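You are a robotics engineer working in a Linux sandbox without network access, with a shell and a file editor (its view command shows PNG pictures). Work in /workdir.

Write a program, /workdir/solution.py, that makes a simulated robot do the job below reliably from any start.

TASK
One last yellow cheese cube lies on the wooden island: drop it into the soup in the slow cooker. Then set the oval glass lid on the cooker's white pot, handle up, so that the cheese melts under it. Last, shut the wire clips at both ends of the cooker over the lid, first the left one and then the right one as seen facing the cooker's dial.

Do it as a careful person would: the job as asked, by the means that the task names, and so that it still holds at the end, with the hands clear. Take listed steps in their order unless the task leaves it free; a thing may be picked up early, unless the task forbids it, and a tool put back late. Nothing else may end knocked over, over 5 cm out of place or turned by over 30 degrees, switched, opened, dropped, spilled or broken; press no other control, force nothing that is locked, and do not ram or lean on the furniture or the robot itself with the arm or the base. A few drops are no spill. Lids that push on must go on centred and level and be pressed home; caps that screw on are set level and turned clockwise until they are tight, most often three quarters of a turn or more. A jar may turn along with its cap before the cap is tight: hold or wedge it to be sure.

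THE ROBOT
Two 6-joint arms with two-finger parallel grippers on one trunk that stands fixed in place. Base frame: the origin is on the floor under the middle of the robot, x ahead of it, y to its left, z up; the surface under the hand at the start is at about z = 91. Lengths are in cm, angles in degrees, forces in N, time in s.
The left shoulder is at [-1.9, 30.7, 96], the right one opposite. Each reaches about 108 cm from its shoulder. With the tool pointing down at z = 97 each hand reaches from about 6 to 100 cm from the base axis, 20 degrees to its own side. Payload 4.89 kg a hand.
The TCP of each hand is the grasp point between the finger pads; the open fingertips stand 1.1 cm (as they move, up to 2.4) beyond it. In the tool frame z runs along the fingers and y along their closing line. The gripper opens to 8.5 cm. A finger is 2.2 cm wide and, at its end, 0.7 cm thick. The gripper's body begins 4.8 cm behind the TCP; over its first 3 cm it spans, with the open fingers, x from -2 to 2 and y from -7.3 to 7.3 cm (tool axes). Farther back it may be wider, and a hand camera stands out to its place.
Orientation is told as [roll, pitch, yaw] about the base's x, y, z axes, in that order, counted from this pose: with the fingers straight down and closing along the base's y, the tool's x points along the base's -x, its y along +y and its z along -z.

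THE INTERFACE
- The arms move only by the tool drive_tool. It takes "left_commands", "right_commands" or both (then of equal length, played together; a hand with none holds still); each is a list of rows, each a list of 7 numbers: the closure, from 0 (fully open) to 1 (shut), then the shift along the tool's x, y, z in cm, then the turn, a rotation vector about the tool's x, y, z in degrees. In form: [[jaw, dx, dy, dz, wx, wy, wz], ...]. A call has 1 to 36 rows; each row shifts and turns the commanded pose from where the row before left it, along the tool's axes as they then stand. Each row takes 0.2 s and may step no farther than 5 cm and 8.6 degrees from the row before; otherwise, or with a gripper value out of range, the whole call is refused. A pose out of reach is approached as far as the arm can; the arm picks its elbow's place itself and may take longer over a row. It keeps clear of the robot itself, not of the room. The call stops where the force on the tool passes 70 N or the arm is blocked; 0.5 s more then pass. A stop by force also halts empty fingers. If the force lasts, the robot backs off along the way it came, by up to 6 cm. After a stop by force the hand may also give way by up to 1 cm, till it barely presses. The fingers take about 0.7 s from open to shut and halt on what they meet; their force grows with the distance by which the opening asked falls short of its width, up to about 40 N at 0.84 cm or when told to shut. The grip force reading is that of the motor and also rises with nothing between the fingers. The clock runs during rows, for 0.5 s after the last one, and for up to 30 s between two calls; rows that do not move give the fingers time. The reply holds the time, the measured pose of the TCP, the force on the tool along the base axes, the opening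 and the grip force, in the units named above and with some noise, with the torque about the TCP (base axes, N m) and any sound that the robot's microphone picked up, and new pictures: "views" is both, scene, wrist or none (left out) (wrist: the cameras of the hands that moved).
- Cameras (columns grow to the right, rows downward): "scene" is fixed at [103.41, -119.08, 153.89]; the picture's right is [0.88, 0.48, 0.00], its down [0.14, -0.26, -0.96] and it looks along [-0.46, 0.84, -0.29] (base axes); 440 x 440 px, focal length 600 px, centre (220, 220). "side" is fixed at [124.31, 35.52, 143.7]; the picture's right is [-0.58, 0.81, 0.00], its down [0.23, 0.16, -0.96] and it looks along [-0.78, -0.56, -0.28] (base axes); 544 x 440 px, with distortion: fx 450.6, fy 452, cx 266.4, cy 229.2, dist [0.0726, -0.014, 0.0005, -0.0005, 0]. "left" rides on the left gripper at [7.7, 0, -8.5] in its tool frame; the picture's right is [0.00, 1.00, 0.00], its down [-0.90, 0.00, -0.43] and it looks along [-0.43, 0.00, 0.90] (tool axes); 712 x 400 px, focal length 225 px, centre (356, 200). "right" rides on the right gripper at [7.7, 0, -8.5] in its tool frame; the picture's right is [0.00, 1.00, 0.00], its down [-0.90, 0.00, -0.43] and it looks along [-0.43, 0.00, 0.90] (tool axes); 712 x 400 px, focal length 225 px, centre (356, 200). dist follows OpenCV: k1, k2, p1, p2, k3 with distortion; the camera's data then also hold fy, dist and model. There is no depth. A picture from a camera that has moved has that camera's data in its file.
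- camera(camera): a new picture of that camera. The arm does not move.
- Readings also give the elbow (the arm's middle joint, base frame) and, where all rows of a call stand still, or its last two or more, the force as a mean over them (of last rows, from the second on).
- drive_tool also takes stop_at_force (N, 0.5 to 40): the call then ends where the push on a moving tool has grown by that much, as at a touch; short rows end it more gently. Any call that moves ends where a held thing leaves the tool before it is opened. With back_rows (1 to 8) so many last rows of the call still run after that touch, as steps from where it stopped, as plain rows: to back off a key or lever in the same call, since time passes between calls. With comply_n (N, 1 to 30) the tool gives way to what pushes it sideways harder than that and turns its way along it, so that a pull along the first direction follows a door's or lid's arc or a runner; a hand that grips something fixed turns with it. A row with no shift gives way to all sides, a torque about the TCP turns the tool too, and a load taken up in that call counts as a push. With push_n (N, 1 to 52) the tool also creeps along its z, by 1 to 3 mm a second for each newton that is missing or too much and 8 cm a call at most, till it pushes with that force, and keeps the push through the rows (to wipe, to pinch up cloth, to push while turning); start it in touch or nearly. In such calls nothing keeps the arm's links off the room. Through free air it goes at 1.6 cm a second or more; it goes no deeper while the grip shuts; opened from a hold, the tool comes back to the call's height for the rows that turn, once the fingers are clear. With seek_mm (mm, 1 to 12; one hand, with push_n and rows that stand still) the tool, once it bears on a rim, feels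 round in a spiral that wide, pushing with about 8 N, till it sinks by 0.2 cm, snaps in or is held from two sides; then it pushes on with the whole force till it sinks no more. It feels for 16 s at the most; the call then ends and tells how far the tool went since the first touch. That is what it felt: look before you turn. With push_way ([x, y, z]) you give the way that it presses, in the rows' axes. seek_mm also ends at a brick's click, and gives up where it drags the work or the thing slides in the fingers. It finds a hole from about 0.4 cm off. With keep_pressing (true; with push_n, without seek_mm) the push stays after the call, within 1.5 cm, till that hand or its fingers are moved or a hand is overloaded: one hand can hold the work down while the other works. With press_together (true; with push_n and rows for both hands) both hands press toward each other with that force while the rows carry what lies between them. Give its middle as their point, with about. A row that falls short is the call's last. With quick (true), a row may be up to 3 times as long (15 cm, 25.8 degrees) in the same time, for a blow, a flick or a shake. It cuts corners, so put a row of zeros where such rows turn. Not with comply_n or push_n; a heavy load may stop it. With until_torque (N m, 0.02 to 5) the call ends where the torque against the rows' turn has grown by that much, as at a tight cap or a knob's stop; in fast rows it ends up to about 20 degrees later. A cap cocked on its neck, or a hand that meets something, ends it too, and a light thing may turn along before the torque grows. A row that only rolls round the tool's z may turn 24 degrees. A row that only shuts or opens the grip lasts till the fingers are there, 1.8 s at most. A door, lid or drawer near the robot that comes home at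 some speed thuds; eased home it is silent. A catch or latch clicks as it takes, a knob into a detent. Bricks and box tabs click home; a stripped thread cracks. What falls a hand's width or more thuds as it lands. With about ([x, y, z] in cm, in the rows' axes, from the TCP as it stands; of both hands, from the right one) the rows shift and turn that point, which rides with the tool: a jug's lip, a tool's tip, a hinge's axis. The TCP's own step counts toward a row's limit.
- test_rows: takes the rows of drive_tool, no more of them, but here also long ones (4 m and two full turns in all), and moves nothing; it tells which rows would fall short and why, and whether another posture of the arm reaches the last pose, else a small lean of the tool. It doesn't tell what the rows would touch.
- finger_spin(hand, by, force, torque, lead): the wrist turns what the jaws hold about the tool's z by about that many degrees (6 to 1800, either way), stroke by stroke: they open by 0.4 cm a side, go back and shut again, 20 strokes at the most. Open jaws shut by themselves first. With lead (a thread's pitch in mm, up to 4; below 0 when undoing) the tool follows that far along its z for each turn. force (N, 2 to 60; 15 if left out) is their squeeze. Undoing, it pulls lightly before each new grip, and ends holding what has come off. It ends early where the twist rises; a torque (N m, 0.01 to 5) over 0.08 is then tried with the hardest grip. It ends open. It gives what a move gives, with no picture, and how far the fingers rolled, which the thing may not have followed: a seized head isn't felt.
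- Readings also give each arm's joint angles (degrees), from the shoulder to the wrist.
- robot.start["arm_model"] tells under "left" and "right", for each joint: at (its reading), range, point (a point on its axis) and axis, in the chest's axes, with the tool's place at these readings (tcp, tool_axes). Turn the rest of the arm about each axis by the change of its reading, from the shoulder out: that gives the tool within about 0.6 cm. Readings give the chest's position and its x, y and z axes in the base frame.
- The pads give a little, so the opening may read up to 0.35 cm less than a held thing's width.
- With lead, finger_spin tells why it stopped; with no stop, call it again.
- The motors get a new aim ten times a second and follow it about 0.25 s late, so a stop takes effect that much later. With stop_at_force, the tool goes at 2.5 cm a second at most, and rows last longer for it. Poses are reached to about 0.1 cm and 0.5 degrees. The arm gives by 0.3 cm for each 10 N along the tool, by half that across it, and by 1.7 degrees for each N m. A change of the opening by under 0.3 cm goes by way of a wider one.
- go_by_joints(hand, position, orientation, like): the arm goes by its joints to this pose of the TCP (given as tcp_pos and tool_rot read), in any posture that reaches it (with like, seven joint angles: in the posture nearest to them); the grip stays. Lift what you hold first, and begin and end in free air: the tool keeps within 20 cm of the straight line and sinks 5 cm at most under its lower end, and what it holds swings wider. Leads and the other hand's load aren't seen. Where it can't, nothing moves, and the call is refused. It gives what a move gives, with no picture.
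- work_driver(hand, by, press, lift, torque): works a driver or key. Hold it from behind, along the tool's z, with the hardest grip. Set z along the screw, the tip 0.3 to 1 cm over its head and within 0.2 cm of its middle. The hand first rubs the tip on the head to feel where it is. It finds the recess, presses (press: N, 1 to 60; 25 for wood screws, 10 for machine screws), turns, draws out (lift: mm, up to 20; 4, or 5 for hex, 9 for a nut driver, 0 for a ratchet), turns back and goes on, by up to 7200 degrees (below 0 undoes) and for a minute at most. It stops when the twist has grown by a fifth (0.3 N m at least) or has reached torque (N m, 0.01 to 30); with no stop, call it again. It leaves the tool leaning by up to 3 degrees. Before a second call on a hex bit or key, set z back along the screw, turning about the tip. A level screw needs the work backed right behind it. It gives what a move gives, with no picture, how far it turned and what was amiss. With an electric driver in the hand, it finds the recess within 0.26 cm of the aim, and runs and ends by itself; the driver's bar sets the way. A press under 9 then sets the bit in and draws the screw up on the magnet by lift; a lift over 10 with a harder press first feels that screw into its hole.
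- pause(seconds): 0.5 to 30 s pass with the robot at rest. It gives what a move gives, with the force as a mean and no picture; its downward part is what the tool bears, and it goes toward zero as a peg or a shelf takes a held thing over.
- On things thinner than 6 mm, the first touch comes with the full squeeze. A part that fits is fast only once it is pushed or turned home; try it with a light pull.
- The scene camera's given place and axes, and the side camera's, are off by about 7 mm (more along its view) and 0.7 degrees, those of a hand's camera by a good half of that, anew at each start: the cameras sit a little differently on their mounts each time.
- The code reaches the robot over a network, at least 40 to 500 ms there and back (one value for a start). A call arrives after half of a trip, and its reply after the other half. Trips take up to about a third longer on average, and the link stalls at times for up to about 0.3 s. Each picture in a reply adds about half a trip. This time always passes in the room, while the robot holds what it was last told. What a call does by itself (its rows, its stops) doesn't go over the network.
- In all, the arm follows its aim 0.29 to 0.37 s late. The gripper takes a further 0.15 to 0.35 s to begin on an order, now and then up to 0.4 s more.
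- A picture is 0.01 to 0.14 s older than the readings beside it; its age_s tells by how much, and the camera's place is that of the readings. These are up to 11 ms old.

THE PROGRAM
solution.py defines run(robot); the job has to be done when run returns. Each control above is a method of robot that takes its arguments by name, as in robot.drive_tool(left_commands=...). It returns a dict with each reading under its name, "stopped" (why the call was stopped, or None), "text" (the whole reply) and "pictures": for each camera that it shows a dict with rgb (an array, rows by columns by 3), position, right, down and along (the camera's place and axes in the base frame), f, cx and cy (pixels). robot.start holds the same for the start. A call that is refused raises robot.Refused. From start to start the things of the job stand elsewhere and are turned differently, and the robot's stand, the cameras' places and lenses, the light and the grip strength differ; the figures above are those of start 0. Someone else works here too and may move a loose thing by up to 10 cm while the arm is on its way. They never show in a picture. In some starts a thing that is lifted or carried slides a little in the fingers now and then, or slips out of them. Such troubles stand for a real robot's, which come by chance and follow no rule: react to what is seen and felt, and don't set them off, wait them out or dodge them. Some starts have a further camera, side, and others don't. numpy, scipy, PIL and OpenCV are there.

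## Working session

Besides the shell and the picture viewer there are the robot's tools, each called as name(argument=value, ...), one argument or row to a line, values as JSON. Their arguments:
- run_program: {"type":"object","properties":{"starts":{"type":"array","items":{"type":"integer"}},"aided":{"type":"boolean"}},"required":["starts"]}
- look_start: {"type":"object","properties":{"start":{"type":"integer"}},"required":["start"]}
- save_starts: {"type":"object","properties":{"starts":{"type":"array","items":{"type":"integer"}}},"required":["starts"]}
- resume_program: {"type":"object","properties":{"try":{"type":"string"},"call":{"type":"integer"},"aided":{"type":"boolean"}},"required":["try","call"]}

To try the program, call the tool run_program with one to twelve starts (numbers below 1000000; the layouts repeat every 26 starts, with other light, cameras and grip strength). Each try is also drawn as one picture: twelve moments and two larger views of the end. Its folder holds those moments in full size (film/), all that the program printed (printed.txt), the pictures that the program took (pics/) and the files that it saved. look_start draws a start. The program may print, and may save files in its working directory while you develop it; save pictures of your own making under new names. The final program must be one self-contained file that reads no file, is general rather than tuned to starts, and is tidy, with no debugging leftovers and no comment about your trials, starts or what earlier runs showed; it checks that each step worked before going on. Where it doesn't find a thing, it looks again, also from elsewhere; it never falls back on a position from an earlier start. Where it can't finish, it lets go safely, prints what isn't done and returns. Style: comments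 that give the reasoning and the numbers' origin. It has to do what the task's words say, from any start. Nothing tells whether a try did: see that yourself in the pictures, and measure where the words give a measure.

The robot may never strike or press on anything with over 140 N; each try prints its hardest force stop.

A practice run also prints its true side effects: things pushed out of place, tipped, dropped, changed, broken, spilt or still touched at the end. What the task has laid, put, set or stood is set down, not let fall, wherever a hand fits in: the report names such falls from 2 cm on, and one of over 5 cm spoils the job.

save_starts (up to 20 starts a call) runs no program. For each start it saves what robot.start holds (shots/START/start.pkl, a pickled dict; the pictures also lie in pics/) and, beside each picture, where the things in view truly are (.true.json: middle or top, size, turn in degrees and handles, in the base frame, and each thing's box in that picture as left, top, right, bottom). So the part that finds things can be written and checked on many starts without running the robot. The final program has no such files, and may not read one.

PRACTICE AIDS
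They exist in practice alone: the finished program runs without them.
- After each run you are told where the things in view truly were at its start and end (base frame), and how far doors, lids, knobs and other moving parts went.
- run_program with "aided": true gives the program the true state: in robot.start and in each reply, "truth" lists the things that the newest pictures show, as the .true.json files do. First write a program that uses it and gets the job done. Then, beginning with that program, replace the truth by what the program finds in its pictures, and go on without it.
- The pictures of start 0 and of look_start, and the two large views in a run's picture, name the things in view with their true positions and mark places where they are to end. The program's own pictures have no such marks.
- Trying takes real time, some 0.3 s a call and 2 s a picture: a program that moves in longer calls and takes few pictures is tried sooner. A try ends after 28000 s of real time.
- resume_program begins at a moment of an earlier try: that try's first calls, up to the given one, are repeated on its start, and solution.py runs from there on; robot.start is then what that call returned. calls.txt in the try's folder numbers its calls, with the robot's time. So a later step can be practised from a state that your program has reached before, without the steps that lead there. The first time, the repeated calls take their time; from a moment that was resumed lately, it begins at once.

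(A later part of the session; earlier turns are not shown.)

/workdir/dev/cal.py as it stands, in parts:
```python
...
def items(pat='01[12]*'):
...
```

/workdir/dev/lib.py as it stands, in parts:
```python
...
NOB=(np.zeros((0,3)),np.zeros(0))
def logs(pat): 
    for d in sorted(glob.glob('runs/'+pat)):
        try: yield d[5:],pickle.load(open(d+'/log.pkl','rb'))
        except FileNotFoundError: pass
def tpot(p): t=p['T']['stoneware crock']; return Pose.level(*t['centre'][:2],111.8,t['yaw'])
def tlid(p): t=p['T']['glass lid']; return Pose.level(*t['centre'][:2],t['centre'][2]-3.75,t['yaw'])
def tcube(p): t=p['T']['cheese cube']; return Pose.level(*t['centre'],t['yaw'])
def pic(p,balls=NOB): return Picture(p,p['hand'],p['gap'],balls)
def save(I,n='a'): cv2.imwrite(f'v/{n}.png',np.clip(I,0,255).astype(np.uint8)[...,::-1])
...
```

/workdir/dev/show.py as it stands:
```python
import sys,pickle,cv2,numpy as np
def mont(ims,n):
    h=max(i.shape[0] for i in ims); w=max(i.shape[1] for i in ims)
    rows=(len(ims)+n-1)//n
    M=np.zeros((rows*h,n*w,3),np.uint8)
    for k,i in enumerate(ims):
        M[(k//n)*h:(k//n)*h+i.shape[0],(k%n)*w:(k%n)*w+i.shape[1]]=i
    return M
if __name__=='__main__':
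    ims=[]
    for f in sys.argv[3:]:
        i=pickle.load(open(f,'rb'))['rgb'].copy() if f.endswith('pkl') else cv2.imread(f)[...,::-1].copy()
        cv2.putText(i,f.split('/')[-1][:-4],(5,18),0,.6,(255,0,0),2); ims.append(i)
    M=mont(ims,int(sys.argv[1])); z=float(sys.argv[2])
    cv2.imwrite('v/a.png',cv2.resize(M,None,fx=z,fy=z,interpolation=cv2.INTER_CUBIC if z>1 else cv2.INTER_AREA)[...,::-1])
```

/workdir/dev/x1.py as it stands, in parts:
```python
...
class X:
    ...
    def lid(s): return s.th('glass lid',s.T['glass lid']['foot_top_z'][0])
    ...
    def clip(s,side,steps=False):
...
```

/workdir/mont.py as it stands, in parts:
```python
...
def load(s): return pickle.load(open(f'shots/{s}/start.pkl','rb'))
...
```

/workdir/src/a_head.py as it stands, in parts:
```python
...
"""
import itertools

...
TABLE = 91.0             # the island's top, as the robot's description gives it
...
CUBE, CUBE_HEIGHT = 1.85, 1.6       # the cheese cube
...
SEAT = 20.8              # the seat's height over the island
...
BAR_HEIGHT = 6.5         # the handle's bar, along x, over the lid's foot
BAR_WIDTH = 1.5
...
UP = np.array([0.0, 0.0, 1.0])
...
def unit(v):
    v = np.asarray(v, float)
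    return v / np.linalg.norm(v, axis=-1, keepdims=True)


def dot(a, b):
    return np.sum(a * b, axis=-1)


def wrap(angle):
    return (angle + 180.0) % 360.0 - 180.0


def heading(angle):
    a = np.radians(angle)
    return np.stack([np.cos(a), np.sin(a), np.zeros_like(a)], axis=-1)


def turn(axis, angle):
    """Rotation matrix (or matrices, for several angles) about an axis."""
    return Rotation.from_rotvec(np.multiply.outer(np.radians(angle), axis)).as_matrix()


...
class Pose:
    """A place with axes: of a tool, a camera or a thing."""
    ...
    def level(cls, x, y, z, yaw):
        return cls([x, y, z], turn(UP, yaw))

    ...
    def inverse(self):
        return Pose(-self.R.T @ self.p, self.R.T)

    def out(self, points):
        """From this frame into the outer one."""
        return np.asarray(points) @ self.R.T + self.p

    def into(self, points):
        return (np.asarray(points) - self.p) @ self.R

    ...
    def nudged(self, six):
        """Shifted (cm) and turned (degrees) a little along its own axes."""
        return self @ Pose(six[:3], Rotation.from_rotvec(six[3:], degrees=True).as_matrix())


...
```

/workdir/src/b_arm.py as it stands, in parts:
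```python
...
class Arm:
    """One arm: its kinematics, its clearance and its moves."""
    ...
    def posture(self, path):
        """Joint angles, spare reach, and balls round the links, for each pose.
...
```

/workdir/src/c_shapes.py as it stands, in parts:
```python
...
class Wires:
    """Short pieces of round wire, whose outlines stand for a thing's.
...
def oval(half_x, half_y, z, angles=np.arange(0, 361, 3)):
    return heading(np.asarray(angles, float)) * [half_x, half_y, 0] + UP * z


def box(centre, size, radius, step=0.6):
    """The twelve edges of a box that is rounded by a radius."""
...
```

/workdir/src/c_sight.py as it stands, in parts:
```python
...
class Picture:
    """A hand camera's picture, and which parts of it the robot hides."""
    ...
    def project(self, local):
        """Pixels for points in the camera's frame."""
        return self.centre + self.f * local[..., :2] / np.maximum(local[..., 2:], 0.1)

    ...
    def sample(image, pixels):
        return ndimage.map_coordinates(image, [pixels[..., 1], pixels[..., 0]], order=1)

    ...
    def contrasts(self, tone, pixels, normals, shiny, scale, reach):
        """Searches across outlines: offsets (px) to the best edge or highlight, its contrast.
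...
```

View /workdir/v/a.png

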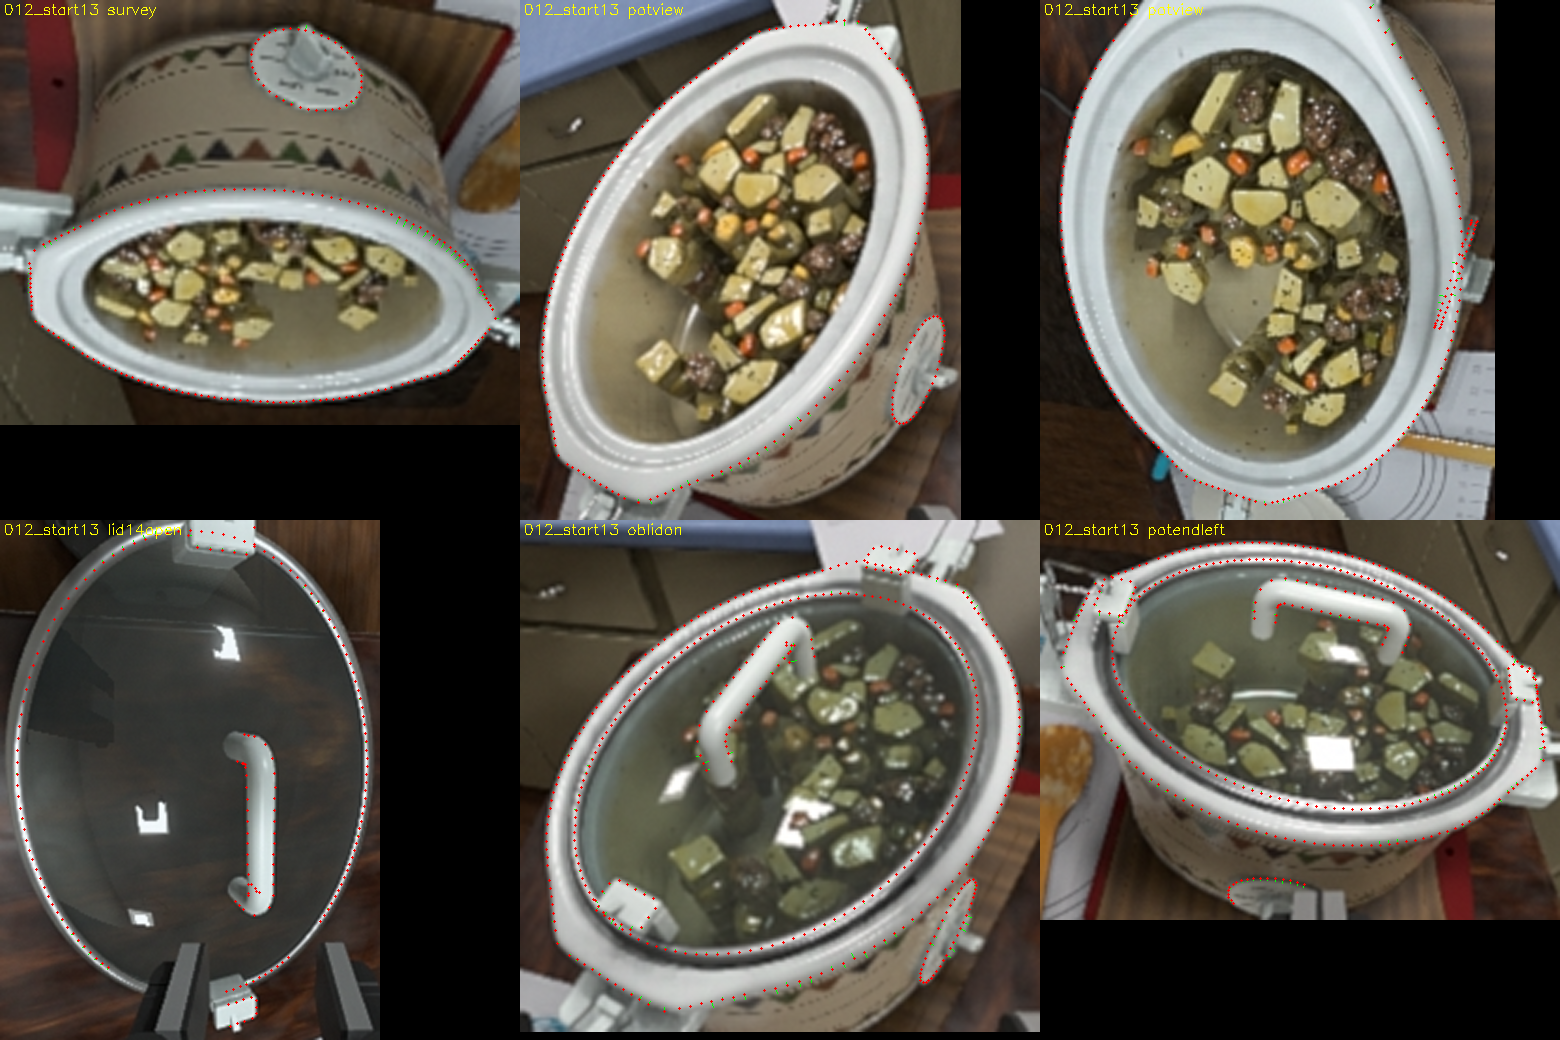

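```bash
cd /workdir && cat >> src/c_shapes.py <<'EOF'


class Shape:
    """How a thing looks.

    Its wires serve the exact fit.  Its probes serve the search: places that
    are stronger in its tone than the two at a given offset on either side.
    Twins are turns after which it looks much the same.
    """

    def __init__(self, tone, height, wires, probes, yaws, twins, least):
        self.tone, self.height, self.wires, self.least = tone, height, wires, least
        self.probes, self.yaws, self.twins = probes, yaws, twins


def pot_shape():
    # The lip is an oval with both ends drawn out into flat ears.
    ear = [(13.7, -7.0, 0.2), (16.8, -3.55, 0.17), (16.8, 3.55, 0.17), (13.7, 7.0, 0.2)]
    disc = heading(np.arange(0, 361, 15.0))[:, [0, 2, 1]]
    wires = Wires(disc * 4.06 + [0, -12.9, -13.4], 0.2, disc, 90)       # the dial
    for side in (-1, 1):
        angles = np.arange(34, 147, 4.0) * side
        wires += Wires(oval(16.17, 13.2, 0.21, angles), 0.84, heading(angles), 90)
        wires += Wires(np.multiply(ear, [side, 1, 1]), 0.88, [side, 0, 0], 90)
    angles = np.arange(0, 360, 12.0)
    probes = list(zip(oval(15.6, 12.6, 0.5, angles), 3.6 * heading(angles)))
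    return Shape("white", SEAT, wires, probes, range(0, 180, 10), (0, 180), least=35)


def lid_shape():
    bend = heading(np.arange(0, 91, 15.0))[:, [0, 2, 1]] * 1.23 + [3.27, 0, BAR_HEIGHT - 1.2]
    half = np.vstack([[4.5, 0, 3.6], bend])
    wires = Wires(np.vstack([half, half[::-1] * [-1, 1, 1]]), BAR_WIDTH / 2)
    wires += Wires(oval(14.8, 11.82, 0.47), 0.27, shiny=True)
    angles = np.arange(22.5, 360, 15)
    angles = angles[np.abs(heading(angles)[:, 0]) < 0.95]
    probes = list(zip(oval(14.8, 11.8, 0.7, angles), 1.5 * heading(angles)))
    probes += [((x, 0, BAR_HEIGHT), (0, 2.0, 0)) for x in np.arange(-4.0, 4.5)]
    corners = np.array([[1, 1, 0], [-1, 1, 0], [-1, -1, 0], [1, -1, 0], [1, 1, 0]])
    for x in (-14.2, 14.2):         # the catches' top faces
        wires += Wires(corners * [0.9, 1.5, 0] + [x, -0.75, 4.0], 0.1, corners, 90, step=0.4)
        probes += [((x, y, 4.0), (2.5, 0, 0)) for y in (-0.5, 0.5)]
    return Shape("white", 0, wires, probes, range(0, 180, 6), (0, 180), least=30)


def cube_shape():
    wires = box(np.zeros(3), (CUBE, CUBE, CUBE_HEIGHT), 0.3, step=0.2)
    probes = [((0, 0, 0.3), 2.8 * heading(angle)) for angle in np.arange(0, 180, 15.0)]
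    return Shape("yellow", CUBE_HEIGHT / 2, wires, probes, [0], (0, 22, 45, 67), least=3.5)


SHAPES = {"pot": pot_shape(), "lid": lid_shape(), "cube": cube_shape()}
EOF
cat >> src/c_sight.py <<'EOF'


class Belief:
    """Where the things are and how the hand cameras sit, with joint uncertainty.

    It is an iterated Kalman filter.  Its state is a nudge (shift and turn)
    of each camera on its mount and of each thing.  Views of one thing from
    different sides thus calibrate the cameras for all that they see later.
    """

    NAMES = "left", "right", "pot", "lid", "cube"
    # The mounts are off by about 4 mm, more along the view, and 0.4 degrees.
    MOUNT = 0.3, 0.3, 0.6, 0.35, 0.35, 0.35
    STANDING = 2, 2, 0.04, 0.1, 0.1, 15       # level on the island, somewhere near here
    LOOSE = 0.8, 0.8, 0.8, 3, 3, 4            # in the fingers, or askew on the rim

    def __init__(self):
        self.poses = {hand: Pose(np.zeros(3), np.eye(3)) for hand in self.NAMES[:2]}
        self.covariance = np.diag(np.square(self.MOUNT * 2 + self.STANDING * 3))
        self.quality = self.support = 0.0

    def slot(self, name):
        return slice(6 * self.NAMES.index(name), 6 * self.NAMES.index(name) + 6)

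    def camera(self, picture):
        return picture.camera @ self.poses[picture.hand]

    def supposing(self, name, pose, spread):
        """A belief that forgets where a thing was, and takes it to be near a pose."""
        other, slot = copy.deepcopy(self), self.slot(name)
        other.poses[name] = pose
        other.covariance[slot] = other.covariance[:, slot] = 0
        other.covariance[slot, slot] = np.diag(np.square(spread))
        return other

    def shows(self, picture, points, name):
        """Whether points of a thing are clear of the robot, the cooker and the lid."""
        camera = self.camera(picture)
        seen = picture.shows(camera, points)
        # Flat ovals that hide what lies behind them: under the pot's lip; the lid's ring.
        screens = [("pot", 17.0, 14.1, -0.8)] + [("lid", 15.7, 12.7, 0.4)] * (name == "pot")
        for owner, half_x, half_y, height in screens:
            if owner in self.poses:
                eye, local = self.poses[owner].into(camera.p), self.poses[owner].into(points)
                part = (eye[2] - height) / np.maximum(eye[2] - local[..., 2:], 1e-6)
                crossing = (eye + (local - eye) * part)[..., :2] / [half_x, half_y]
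                seen &= (part[..., 0] > 1) | (part[..., 0] < 0) | (dot(crossing, crossing) > 1)
        return seen

    def compare(self, name, picture, reach):
        """A thing's outline against a picture: Jacobian, offsets, weights, and hits."""
        shape, thing, camera = SHAPES[name], self.poses[name], self.camera(picture)
        outline = shape.wires.outline(thing.into(camera.p))
        seen = self.shows(picture, thing.out(outline[0]), name)
        points, normals, shiny, lengths = (column[seen] for column in outline)
        relative = camera.inverse() @ thing
        local = relative.out(points)
        pixels, scale = picture.project(local), picture.f / local[:, 2]
        across = unit(picture.project(relative.out(points + 0.01 * normals)) - pixels + 1e-9)
        reach = np.maximum(2.5, reach * scale)
        offsets, contrast = picture.contrasts(shape.tone, pixels, across, shiny, scale, reach)

        slope = np.column_stack([across, -dot(across, local[:, :2]) / local[:, 2]]) * scale[:, None]
        own = slope @ relative.R
        jacobian = np.zeros((len(points), len(self.covariance)))
        jacobian[:, self.slot(picture.hand)] = -np.hstack([slope, np.radians(np.cross(local, slope))])
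        jacobian[:, self.slot(name)] = np.hstack([own, np.radians(np.cross(points, own))])
        # Edges are good to 0.4 px and 0.06 cm, the ring's highlight to twice
        # that.  Neighbours err alike: a whole outline counts as a dozen or two.
        error = np.hypot(0.4, 0.06 * scale) * (1 + shiny)
        trust = np.clip(contrast / 40, 0, 1) * np.clip(1 - (offsets / (0.8 * reach)) ** 2, 0, 1) ** 2
        hits = (contrast > 12) & (np.abs(offsets) < 2 * error)
        return jacobian, offsets, trust * lengths / (shape.least / 7) / error ** 2, hits, lengths

    def fitted(self, name, pictures, reach=1.2):
        """The belief after seeing a thing, if it is within reach (cm) of where it is expected.

        Its quality is the share of the outline in view that was met;
        its support is that outline's length.
        """
        other, prior = copy.deepcopy(self), np.linalg.inv(self.covariance)
        nudge = np.zeros(len(prior))
        for window in np.geomspace(reach, 0.3, 7):
            jacobian, offsets, weights, hits, lengths = (
                np.concatenate(part) for part in
                zip(*(other.compare(name, picture, window) for picture in pictures)))
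            other.covariance = np.linalg.inv(prior + jacobian.T @ (jacobian * weights[:, None]))
            nudge = other.covariance @ jacobian.T @ (weights * (offsets + jacobian @ nudge))
            other.poses = {key: pose.nudged(nudge[self.slot(key)])
                           for key, pose in self.poses.items()}
        other.support = lengths.sum()
        other.quality = lengths[hits].sum() / max(other.support, SHAPES[name].least)
        return other

    def candidates(self, name, pictures, count=3):
        """Poses on the island where a thing's probes answer best."""
        shape, cell = SHAPES[name], 0.5
        # Farther than both arms reach, with a border for the probes.
        x, y = np.meshgrid(np.arange(-10, 135, cell), np.arange(-100, 85, cell), indexing="ij")
        border = int(21 / cell)

        def shifted(image, by):
            i, j = (border + np.rint(by[:2] / cell)).astype(int)
            return image[i:len(x) - 2 * border + i, j:x.shape[1] - 2 * border + j]

        scores = np.zeros((len(shape.yaws), *shifted(x, np.zeros(2)).shape), np.float32)
        for picture, height in itertools.product(pictures, {place[2] for place, _ in shape.probes}):
            plane = np.dstack([x, y, np.full_like(x, TABLE + shape.height + height)])
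            pixels = picture.project(self.camera(picture).into(plane))
            tone = picture.tones[shape.tone]
            plain = picture.sample(tone, pixels)
            # The strongest tone nearby makes up for the grid and the mounts' errors.
            strong = ndimage.maximum_filter(picture.sample(ndimage.maximum_filter(tone, 2), pixels), 3)
            seen = self.shows(picture, plane, name)
            for score, yaw in zip(scores, shape.yaws):
                axes = turn(UP, yaw)
                for place, offset in shape.probes:
                    if place[2] == height:
                        place, offset = axes @ place, axes @ offset
                        beside = np.maximum(shifted(plain, place + offset), shifted(plain, place - offset))
                        answer = np.clip((shifted(strong, place) - beside - 15) / 60, 0, 1)
                        score += shifted(seen, place) * (answer - 0.3)
        best = scores.max(axis=0)
        peaks = np.argwhere((best == ndimage.maximum_filter(best, 11)) & (best > 0))
        for i, j in sorted(peaks, key=lambda peak: -best[tuple(peak)])[:count]:
            yield Pose.level(x[i + border, 0], y[0, j + border], TABLE + shape.height,
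                             shape.yaws[np.argmax(scores[:, i, j])])

    def searched(self, name, pictures):
        """The belief after a search of the whole island, or None."""
        fits = [self.supposing(name, pose @ Pose.level(0, 0, 0, twin), self.STANDING)
                .fitted(name, pictures)
                for pose in self.candidates(name, pictures) for twin in SHAPES[name].twins]
        self.fits = fits
        return max((fit for fit in fits if fit.quality > 0.6), default=None,
                   key=lambda fit: (fit.quality - 0.5) * fit.support)
EOF
sed -i 's/^import itertools/import copy\nimport itertools/' src/a_head.py
cat > dev/t3.py <<'EOF'
exec(open('dev/lib.py').read())
import json,time
def fit_str(b,name,t): 
    d=b.poses[name]; return f"({np.linalg.norm((d.p-t.p)[:2]):.1f} {wrap(d.yaw-t.yaw) if name!='cube' else (d.yaw-t.yaw+45)%90-45:+.0f} q{b.quality:.2f} s{b.support:.0f})"
ks=[int(a) for a in sys.argv[1:]] or sorted(int(d.split('/')[1]) for d in glob.glob('shots/*'))
for k in ks:
    s=pickle.load(open(f'shots/{k}/start.pkl','rb')); T={}
    for f in glob.glob(f'shots/{k}/pics/*.true.json'):
        j=json.load(open(f)); 
        for t in (j if isinstance(j,list) else j.get('things',j.get('truth'))): T[t['name']]=t
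    p={'T':T}; pics=[Picture(s['pictures'][h],h,8.5,NOB) for h in('left','right')]
    B=Belief().supposing('pot',tpot(p),Belief.STANDING)
    for name,t in(('lid',tlid(p)),('cube',tcube(p))):
        t0=time.time(); b=B.searched(name,pics); fits=B.fits; del B.fits
        print(k,name,'%.1fs'%(time.time()-t0),'NONE' if b is None else fit_str(b,name,t),'|',' '.join(fit_str(f,name,t) for f in (fits if name=='lid' else [max(fits[i:i+4],key=lambda f:f.quality) for i in range(0,len(fits),4)])))
        if b: B=b
EOF
head -c 600 shots/0/pics/*left.true.json; echo; time python3 dev/t3.py
```

```text
{"time_s": 0.0, "things": [{"name": "cheese cube", "centre": [22.8, -21.9, 91.8], "size": [1.9, 1.8, 1.6], "yaw": -34.0, "tilt": 0, "foot_top_z": [91.0, 92.6], "box": [205, 32, 221, 49]}, {"name": "stoneware crock", "centre": [70.0, -15.0, 105.5], "size": [35.6, 28.1, 14.3], "yaw": -104.0, "tilt": 0, "foot_top_z": [98.4, 112.7], "handles": [[74.2, 1.9, 111.9], [65.8, -31.9, 111.9]], "box": [154, 263, 354, 371]}, {"name": "glass lid", "centre": [28.4, 1.9, 94.8], "size": [30.7, 24.7, 7.5], "yaw": 103.0, "tilt": 0, "foot_top_z": [91.0, 98.5], "handles": [[28.4, 1.9, 97.5]], "box": [265, 0, 437, 
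0 lid 1.0s (0.2 -0 q0.94 s243) | (0.2 -0 q0.94 s243) (0.3 +179 q0.86 s244) (13.1 +1 q0.09 s175) (13.1 +180 q0.09 s171) (10.8 -4 q0.07 s261) (10.8 +177 q0.07 s261)
0 cube 0.3s (0.2 +1 q0.96 s14) | (0.2 +1 q0.96 s14) (53.4 +31 q0.47 s14) (50.4 +24 q0.48 s14)
1 lid 0.7s (0.3 +0 q0.93 s261) | (0.3 -179 q0.85 s261) (0.3 +0 q0.93 s261) (10.0 +171 q0.13 s261) (10.0 -8 q0.14 s261) (71.2 +117 q0.30 s65) (71.1 -62 q0.32 s64)
1 cube 0.3s (0.5 -8 q1.00 s14) | (0.5 -8 q1.00 s14) (0.5 -3 q1.00 s14) (0.5 -3 q1.00 s14)
2 lid 0.8s (0.2 +0 q0.94 s261) | (0.2 +0 q0.94 s261) (0.2 -180 q0.87 s261) (0.2 +0 q0.94 s261) (0.2 -180 q0.87 s261) (0.2 +0 q0.94 s261) (0.2 -180 q0.87 s261)
2 cube 0.3s (0.3 +11 q1.00 s14) | (0.3 +11 q1.00 s14) (0.3 +7 q1.00 s14) (0.3 +7 q1.00 s14)
3 lid 1.0s (0.3 +0 q0.94 s261) | (0.3 -179 q0.86 s261) (0.3 +0 q0.94 s261) (10.3 +176 q0.13 s202) (10.3 -4 q0.13 s202) (63.3 +137 q0.17 s79) (63.2 -43 q0.21 s82)
3 cube 0.4s (0.5 +1 q1.00 s14) | (0.5 +1 q1.00 s14) (55.2 +37 q0.50 s14) (52.6 +23 q0.42 s14)
4 lid 1.1s (0.4 -0 q0.91 s261) | (0.4 -179 q0.84 s261) (0.4 -0 q0.91 s261) (10.8 +175 q0.11 s221) (10.8 -4 q0.11 s220) (63.3 +141 q0.33 s85) (63.3 -39 q0.31 s89)
4 cube 0.6s (0.5 -3 q1.00 s14) | (0.5 -3 q1.00 s14) (46.3 -45 q0.38 s14) (48.0 +36 q0.42 s14)
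5 lid 1.9s (0.1 +0 q0.93 s261) | (0.1 +0 q0.93 s261) (0.1 -180 q0.86 s261) (10.7 +2 q0.13 s227) (10.7 -178 q0.13 s228) (10.3 -13 q0.12 s261) (10.3 +167 q0.10 s261)
5 cube 0.4s (0.2 -1 q1.00 s14) | (0.2 -1 q1.00 s14) (0.2 -1 q1.00 s14) (0.3 -1 q1.00 s14)
6 lid 0.8s (0.5 +0 q0.94 s228) | (0.6 +179 q0.86 s228) (0.5 +0 q0.94 s228) (14.3 -176 q0.08 s261) (14.3 +3 q0.09 s261) (13.7 +169 q0.11 s261) (13.7 -13 q0.09 s261)
6 cube 0.2s (0.4 +0 q1.00 s7) | (0.4 +0 q1.00 s7) (0.4 +0 q1.00 s7) (0.4 +0 q1.00 s7)
7 lid 0.8s (0.1 +0 q0.95 s261) | (0.2 -180 q0.86 s261) (0.1 +0 q0.95 s261) (11.3 -180 q0.14 s261) (11.3 +1 q0.13 s261) (8.6 +175 q0.08 s247) (8.6 -4 q0.09 s247)
7 cube 0.3s (0.1 -5 q1.00 s14) | (0.9 +14 q0.35 s14) (0.9 +14 q0.35 s14) (0.1 -5 q1.00 s14)
8 lid 0.7s (0.3 +0 q0.96 s210) | (0.3 +0 q0.96 s210) (0.3 -179 q0.87 s210) (13.0 +8 q0.10 s261) (13.1 -175 q0.10 s261) (13.1 -41 q0.09 s232) (13.0 +140 q0.08 s234)
8 cube 0.2s (0.5 +23 q1.00 s14) | (0.5 +23 q1.00 s14) (0.5 +23 q1.00 s14) (0.5 +20 q1.00 s14)
9 lid 1.0s (0.3 +1 q0.92 s261) | (0.3 -179 q0.84 s261) (0.3 +1 q0.92 s261) (73.3 +96 q0.62 s39) (73.3 -82 q0.56 s40) (69.7 -121 q0.59 s35) (69.8 +59 q0.61 s34)
9 cube 0.4s (0.2 -0 q1.00 s14) | (0.2 -0 q1.00 s14) (0.2 -0 q1.00 s14) (0.2 -0 q1.00 s14)
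10 lid 1.2s (0.3 +0 q0.95 s246) | (0.3 -180 q0.87 s246) (0.3 +0 q0.95 s246) (7.9 +158 q0.08 s221) (7.9 -21 q0.08 s221) (10.7 +140 q0.11 s239) (10.7 -40 q0.11 s237)
10 cube 0.4s (0.1 -25 q0.97 s14) | (0.1 -5 q0.88 s14) (0.1 -4 q0.96 s14) (0.1 -25 q0.97 s14)
11 lid 1.2s (0.5 -0 q0.94 s238) | (0.5 +180 q0.87 s238) (0.5 -0 q0.94 s238) (12.2 +175 q0.09 s261) (12.2 -6 q0.08 s261) (12.1 +173 q0.10 s261) (12.2 -6 q0.10 s261)
11 cube 0.4s (0.3 -18 q1.00 s14) | (0.3 -18 q1.00 s14) (0.3 +6 q1.00 s14) (0.3 +6 q1.00 s14)
12 lid 1.2s (0.0 +0 q0.96 s261) | (0.0 +0 q0.96 s261) (0.1 -180 q0.88 s261) (0.0 +0 q0.96 s261) (0.1 -180 q0.88 s261) (11.3 -13 q0.11 s251) (11.4 +169 q0.09 s250)
12 cube 0.4s (0.0 +2 q1.00 s14) | (0.0 +2 q1.00 s14) (0.0 +2 q1.00 s14) (0.0 +2 q1.00 s14)
13 lid 1.2s (0.7 -0 q0.93 s237) | (0.7 -0 q0.93 s237) (0.7 -180 q0.89 s237) (0.7 -180 q0.89 s237) (0.7 -0 q0.93 s237) (14.9 +94 q0.09 s261) (14.9 -83 q0.08 s261)
13 cube 0.4s (0.5 +3 q0.96 s14) | (0.5 -26 q0.94 s14) (0.5 +3 q0.96 s14) (0.5 +2 q0.96 s14)
14 lid 1.2s (0.6 +0 q0.94 s261) | (0.6 +0 q0.94 s261) (0.6 -180 q0.86 s261) (11.5 +4 q0.16 s209) (11.4 -177 q0.16 s208) (12.5 +18 q0.13 s216) (12.5 -162 q0.15 s212)
14 cube 0.4s (0.5 +4 q0.99 s14) | (1.4 +4 q0.33 s14) (1.2 +7 q0.25 s14) (0.5 +4 q0.99 s14)
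15 lid 1.0s (0.3 -1 q0.93 s261) | (0.3 -1 q0.93 s261) (0.3 +179 q0.85 s261) (9.2 +28 q0.14 s239) (9.1 -150 q0.13 s241) (74.9 -42 q0.39 s31) (76.0 +134 q0.51 s30)
15 cube 0.4s (0.3 +2 q1.00 s14) | (0.3 +2 q1.00 s14) (0.4 +3 q1.00 s14) (0.4 +2 q1.00 s14)
16 lid 0.9s (0.2 -0 q0.95 s261) | (0.2 -0 q0.95 s261) (0.2 +179 q0.87 s261) (10.3 -4 q0.12 s201) (10.2 +177 q0.13 s201) (14.2 -83 q0.13 s137) (14.0 +98 q0.15 s137)
16 cube 0.3s (0.2 -10 q1.00 s14) | (0.2 -10 q1.00 s14) (0.3 +8 q1.00 s14) (0.3 +8 q1.00 s14)
17 lid 1.1s (0.4 -0 q0.91 s261) | (0.4 +180 q0.83 s261) (0.4 -0 q0.91 s261) (10.8 +177 q0.08 s219) (11.0 -6 q0.11 s218) (11.1 -132 q0.07 s214) (11.1 +49 q0.06 s208)
17 cube 0.4s (0.3 +3 q1.00 s14) | (1.1 +14 q0.28 s14) (0.3 +3 q1.00 s14) (0.3 +5 q1.00 s14)
18 lid 1.1s (0.4 +0 q0.97 s261) | (0.4 -180 q0.89 s261) (0.4 +0 q0.97 s261) (9.8 +177 q0.11 s177) (9.8 -3 q0.10 s178) (11.0 -161 q0.14 s177) (11.0 +20 q0.14 s172)
18 cube 0.4s (0.3 -8 q1.00 s14) | (0.3 -8 q1.00 s14) (0.2 +1 q1.00 s14) (0.2 +1 q1.00 s14)
19 lid 1.1s (0.1 +0 q0.93 s261) | (0.1 +0 q0.93 s261) (0.1 +180 q0.87 s261) (10.5 -9 q0.12 s200) (10.6 +171 q0.13 s200) (10.6 -4 q0.14 s200) (10.6 +176 q0.13 s198)
19 cube 0.4s (0.2 -6 q1.00 s14) | (0.2 -6 q1.00 s14) (0.2 +12 q1.00 s14) (0.2 +44 q1.00 s14)
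20 lid 1.1s (0.3 +0 q0.94 s261) | (0.3 +0 q0.94 s261) (0.3 -180 q0.87 s261) (10.7 +11 q0.13 s179) (10.7 -170 q0.14 s173) (10.9 -5 q0.05 s261) (11.1 +177 q0.05 s261)
20 cube 0.3s (0.5 -10 q1.00 s14) | (0.5 -39 q0.79 s14) (0.5 -10 q1.00 s14) (0.5 -10 q1.00 s14)
21 lid 1.1s (0.2 -0 q0.93 s261) | (0.2 -0 q0.93 s261) (0.2 -180 q0.86 s261) (10.8 -3 q0.13 s211) (10.7 +177 q0.13 s211) (10.0 -13 q0.08 s261) (10.0 +167 q0.08 s261)
21 cube 0.3s (0.3 +25 q1.00 s14) | (0.3 +13 q0.99 s14) (0.3 +13 q0.99 s14) (0.3 +25 q1.00 s14)
22 lid 1.1s (0.3 -1 q0.95 s235) | (0.4 +180 q0.89 s236) (0.3 -1 q0.95 s235) (0.3 +180 q0.89 s236) (0.2 -1 q0.86 s234) (10.5 +142 q0.11 s207) (10.3 -34 q0.10 s203)
22 cube 0.3s (0.6 -5 q0.97 s7) | (54.7 -33 q0.51 s12) (0.6 -5 q0.97 s7) (0.6 -5 q0.97 s7)
23 lid 1.1s (0.8 -1 q0.94 s232) | (0.8 +180 q0.86 s232) (0.8 -1 q0.94 s232) (13.0 +133 q0.08 s246) (12.8 -47 q0.09 s247) (9.3 +176 q0.14 s191) (9.3 -4 q0.15 s191)
23 cube 0.4s (0.7 -2 q1.00 s14) | (0.8 -2 q0.99 s14) (0.7 -2 q1.00 s14) (0.7 -2 q1.00 s14)
24 lid 1.1s (0.5 +0 q0.95 s261) | (0.5 -180 q0.87 s261) (0.5 +0 q0.95 s261) (8.6 +174 q0.14 s246) (8.6 -5 q0.13 s246) (12.0 -171 q0.13 s261) (11.9 +8 q0.14 s261)
24 cube 0.4s (0.5 +2 q1.00 s14) | (0.6 -5 q0.38 s14) (0.5 +2 q1.00 s14) (0.5 +2 q1.00 s14)
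25 lid 0.9s (0.5 -0 q0.93 s261) | (0.5 -180 q0.86 s261) (0.5 -0 q0.93 s261) (11.1 +174 q0.15 s210) (11.1 -8 q0.15 s210) (77.3 -144 q0.35 s43) (77.3 +39 q0.42 s43)
25 cube 0.3s (0.5 -10 q1.00 s14) | (0.9 -10 q0.62 s14) (0.5 -10 q1.00 s14) (0.5 -2 q0.97 s14)
real	0m36.622s
user	0m36.534s
sys	0m0.184s
```

```bash
cd /workdir && python3 - <<'EOF'
s=open('src/c_sight.py').read()
s=s.replace("""        best = scores.max(axis=0)
        peaks""","""        best = ndimage.gaussian_filter(scores.max(axis=0), 1)
        peaks""")
s=s.replace("""        self.fits = fits
        return max((fit for fit in fits if fit.quality > 0.6), default=None,
                   key=lambda fit: (fit.quality - 0.5) * fit.support)
""","""        fits.sort(key=lambda fit: -fit.evidence)
        if not fits or fits[0].evidence < SHAPES[name].least / 2:
            return None
        # It also has to be clear which way round the thing lies.  One catch
        # or half the dial is worth some 8 cm of outline.
        best = fits[0]
        doubt = any(abs(wrap(fit.poses[name].yaw - best.poses[name].yaw)) > 150
                    and fit.evidence > best.evidence - 4 for fit in fits)
        return None if doubt and name != "cube" else best
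""")
s=s.replace("self.quality = self.support = 0.0","self.quality = self.evidence = 0.0")
s=s.replace("""        other.support = lengths.sum()
        other.quality = lengths[hits].sum() / max(other.support, SHAPES[name].least)
""","""        other.quality = lengths[hits].sum() / max(lengths.sum(), SHAPES[name].least)
        other.evidence = lengths[hits].sum() - lengths.sum() / 2
""")
s=s.replace("""        Its quality is the share of the outline in view that was met;
        its support is that outline's length.""","""        Its quality is the share of the outline in view that was met; its
        evidence is by how many cm that exceeds a half.""")
open('src/c_sight.py','w').write(s)
EOF
cat > dev/t4.py <<'EOF'
exec(open('dev/lib.py').read())
import time
class R: pass
r=R(); r.start=pickle.load(open('shots/0/start.pkl','rb')); arms={h:Arm(r,h,dict(r.start)) for h in('left','right')}
def balls(q):
    pose=Pose(q['tcp'],q['R']); _,_,c,rr=arms[q['hand']].posture([pose]); g=q['gap']/2
    f=pose.out([[0,s*(g+o),z] for s in(-1,1) for o,z in((.4,.8),(1.6,-2.5))]); return np.vstack([c[0],f]),np.r_[rr,1.6,2.2,1.6,2.2]
def es(b,name,t):
    d=b.poses[name]; e=d.p-t.p; y=wrap(d.yaw-t.yaw) if name!='cube' else (d.yaw-t.yaw+45)%90-45
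    return f"{name}[{e[0]:+.2f} {e[1]:+.2f} {e[2]:+.2f} {y:+.1f}"+(f" t{d.tilt:.1f}" if d.tilt>.3 else '')+f" q{b.quality:.2f} e{b.evidence:.0f}]"
for n,L in logs(sys.argv[1]):
    print('==',n); B=Belief(); first=[pic(p) for p in L[:4]]; T={'pot':tpot,'lid':tlid,'cube':tcube}
    for name in T:
        b=B.searched(name,first); print('  search',es(b,name,T[name](L[3])) if b else name+' NONE',end=''); B=b or B
    print(); last=None; held=None
    for i,p in enumerate(L[4:],4):
        t=p['tag']; P=pic(p,balls(last) if t.startswith('ob') else NOB)
        if not t.startswith('ob'): last=p
        if t=='potview' and len(sys.argv)>2: continue
        names={'potview':['pot'],'cube12':['cube'],'cube4':['cube'],'cube0':['cube'],'overpot':['pot'],'lid14open':['lid'],'lid5open':['lid'],'lid0open':['lid'],'lidagain':['lid'],'lid0':['lid'],'lifted':['lid'],'over':['lid'],'observe':['lid','pot'],'set':['lid'],'obset':['lid','pot'],'oblidon':['lid','pot'],'lidon':['lid'],'potendleft':['lid','pot']}.get(t,[])
        tool=Pose(p['tcp'],p['R'])
        if t=='lid0': held=tool.inverse()@B.poses['lid']
        if t in('lid0','lifted','over','set'):
            if p['gap']<1: print('   slipped'); B=B.supposing('lid',tlid(p),B.STANDING); continue
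            B=B.supposing('lid',tool@held,B.LOOSE)
        if t=='lidon': B=B.supposing('lid',B.poses['lid'],B.LOOSE)
        o=''
        for name in names:
            b=B.fitted(name,[P]); o+=' '+es(b,name,T[name](p))
            if b.quality>.55: B=b
            else:
                o+=' REJ'
                if t in('lid14open','lid5open','lid0open','lidagain','cube12','cube4','cube0'):
                    b=B.searched(name,[P]); o+=' search '+(es(b,name,T[name](p)) if b else 'NONE'); B=b or B
        if t in('observe','obset','oblidon'):
            e=(B.poses['lid'].p-B.poses['pot'].p)-(tlid(p).p-tpot(p).p); o+=f"  REL {e.round(2)} true tilt {p['T']['glass lid']['tilt']}"
        if t in('observe','obset'): held=Pose(last['tcp'],last['R']).inverse()@B.poses['lid']
        if o: print(f'   {t:10s}',p['hand'][0],o)
EOF
time python3 dev/t4.py '012*' nopotview
```

```text
== 012_start13
  search pot[-0.55 +0.57 -0.00 -179.8 q0.87 e65]  search lid[-0.08 +0.35 -0.02 -0.2 q0.93 e130]  search cube[+0.07 +0.45 +0.01 +2.0 q0.96 e6]
   cube12     r  cube[+0.03 +0.24 +0.01 +1.2 q1.00 e4]
   cube4      r  cube[+0.05 +0.21 +0.01 +1.1 q1.00 e4]
   cube0      r  cube[+0.07 +0.18 +0.01 +0.9 q1.00 e4]
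   overpot    r  pot[+0.07 +0.16 -0.02 -179.8 q0.87 e18]
   lid14open  r  lid[-0.00 +0.01 -0.04 -0.2 q0.94 e47]
   lid5open   r  lid[-0.00 +0.02 -0.04 -0.2 q0.92 e33]
   lid0open   r  lid[+0.00 +0.01 -0.04 -0.2 q0.92 e25]
   lid0       r  lid[+0.06 +0.02 -0.02 -0.4 q1.00 e23]
   lifted     r  lid[+0.13 -0.03 -0.00 -0.2 t0.5 q1.00 e23]
   over       r  lid[-0.12 -0.02 -0.06 -0.7 t0.8 q1.00 e23]
   observe    l  lid[-0.12 -0.10 -0.03 -0.1 t0.9 q0.95 e38] pot[-0.05 +0.16 -0.03 +179.8 q0.83 e18]  REL [-0.08 -0.19  0.01] true tilt 1
   set        r  lid[-0.00 +0.03 -0.00 -1.0 q0.99 e23]
   obset      l  lid[+0.00 +0.03 -0.01 -0.6 q0.95 e37] pot[-0.05 +0.14 -0.03 +179.8 q0.86 e26]  REL [ 0.04 -0.11  0.01] true tilt 0
   lidon      r  lid[+0.04 -0.05 -0.02 +0.5 q0.89 e43]
   oblidon    l  lid[+0.02 -0.05 -0.02 +0.5 q0.90 e52] pot[-0.04 +0.13 -0.02 +179.8 q0.83 e31]  REL [ 0.06 -0.18 -0.01] true tilt 0
   potendleft l  lid[+0.03 +0.04 -0.05 +0.5 q0.90 e52] pot[-0.04 +0.12 -0.02 +179.9 q0.88 e36]
== 012_start2
  search pot NONE  search lid[-0.18 +0.09 -0.05 +0.4 q0.94 e114]  search cube[-0.18 +0.23 +0.01 +6.5 q1.00 e7]
   cube12     r  cube[-0.07 +0.09 +0.01 +3.6 q0.97 e3]
   cube4      r  cube[-0.07 +0.05 +0.01 +2.6 q1.00 e4]
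   cube0      r  cube[-0.06 +0.04 +0.01 +2.1 q1.00 e4]Traceback (most recent call last):
  File "/workdir/dev/t4.py", line 29, in <module>
    b=B.fitted(name,[P]); o+=' '+es(b,name,T[name](p))
  File "<string>", line 157, in fitted
  File "<string>", line 157, in <genexpr>
  File "<string>", line 123, in compare
KeyError: 'pot'

real	0m7.887s
user	0m8.269s
sys	0m0.209s
```

```bash
cd /workdir && cat > dev/t5.py <<'EOF'
exec(open('dev/lib.py').read())
def draw(B,name,P,z=2.5,reach=.3):
    shape,thing,cam=SHAPES[name],B.poses[name],B.camera(P); o=shape.wires.outline(thing.into(cam.p)); seen=B.shows(P,thing.out(o[0]),name)
    uv=P.project(cam.into(thing.out(o[0][seen]))); hits=B.compare(name,P,reach)[3]
    if len(uv)==0: return np.zeros((10,10,3),np.uint8)
    lo=np.maximum(uv.min(0).astype(int)-10,0); hi=uv.max(0).astype(int)+10
    if z<0: z=-z/max(hi-lo)
    I=cv2.resize(P.rgb[lo[1]:hi[1],lo[0]:hi[0]],None,fx=z,fy=z,interpolation=cv2.INTER_CUBIC).clip(0,255).astype(np.uint8)
    for a,h in zip(uv,hits): cv2.circle(I,tuple(((a-lo+.5)*z).astype(int).tolist()),1,(0,255,0) if h else (255,0,0),-1)
    return I
if __name__=='__main__':
  ims=[]
  for n,L in logs('012_start13'):
    first=[pic(p) for p in L[:4]]; B=Belief()
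    for c in list(B.candidates('pot',first))[:1]:
        for tw in(0,180):
            b=B.supposing('pot',c@Pose.level(0,0,0,tw),B.STANDING).fitted('pot',first); print(c.p,c.yaw,tw,b.poses['pot'].p,b.poses['pot'].yaw,b.quality,b.evidence)
            ims+=[draw(b,'pot',P,-380) for P in first]
  save(mont(ims,4))
EOF
python3 dev/t5.py
```

```text
[ 88.5 -29.  111.8] 70.0 0 [ 89.45430334 -29.42816213 111.79800672] 76.18651795452377 0.8744435677451224 64.9635024917385
[ 88.5 -29.  111.8] 70.0 180 [ 89.26822994 -29.39875897 111.80102614] -105.45538389384798 0.5811596415871262 20.51823511545797
```

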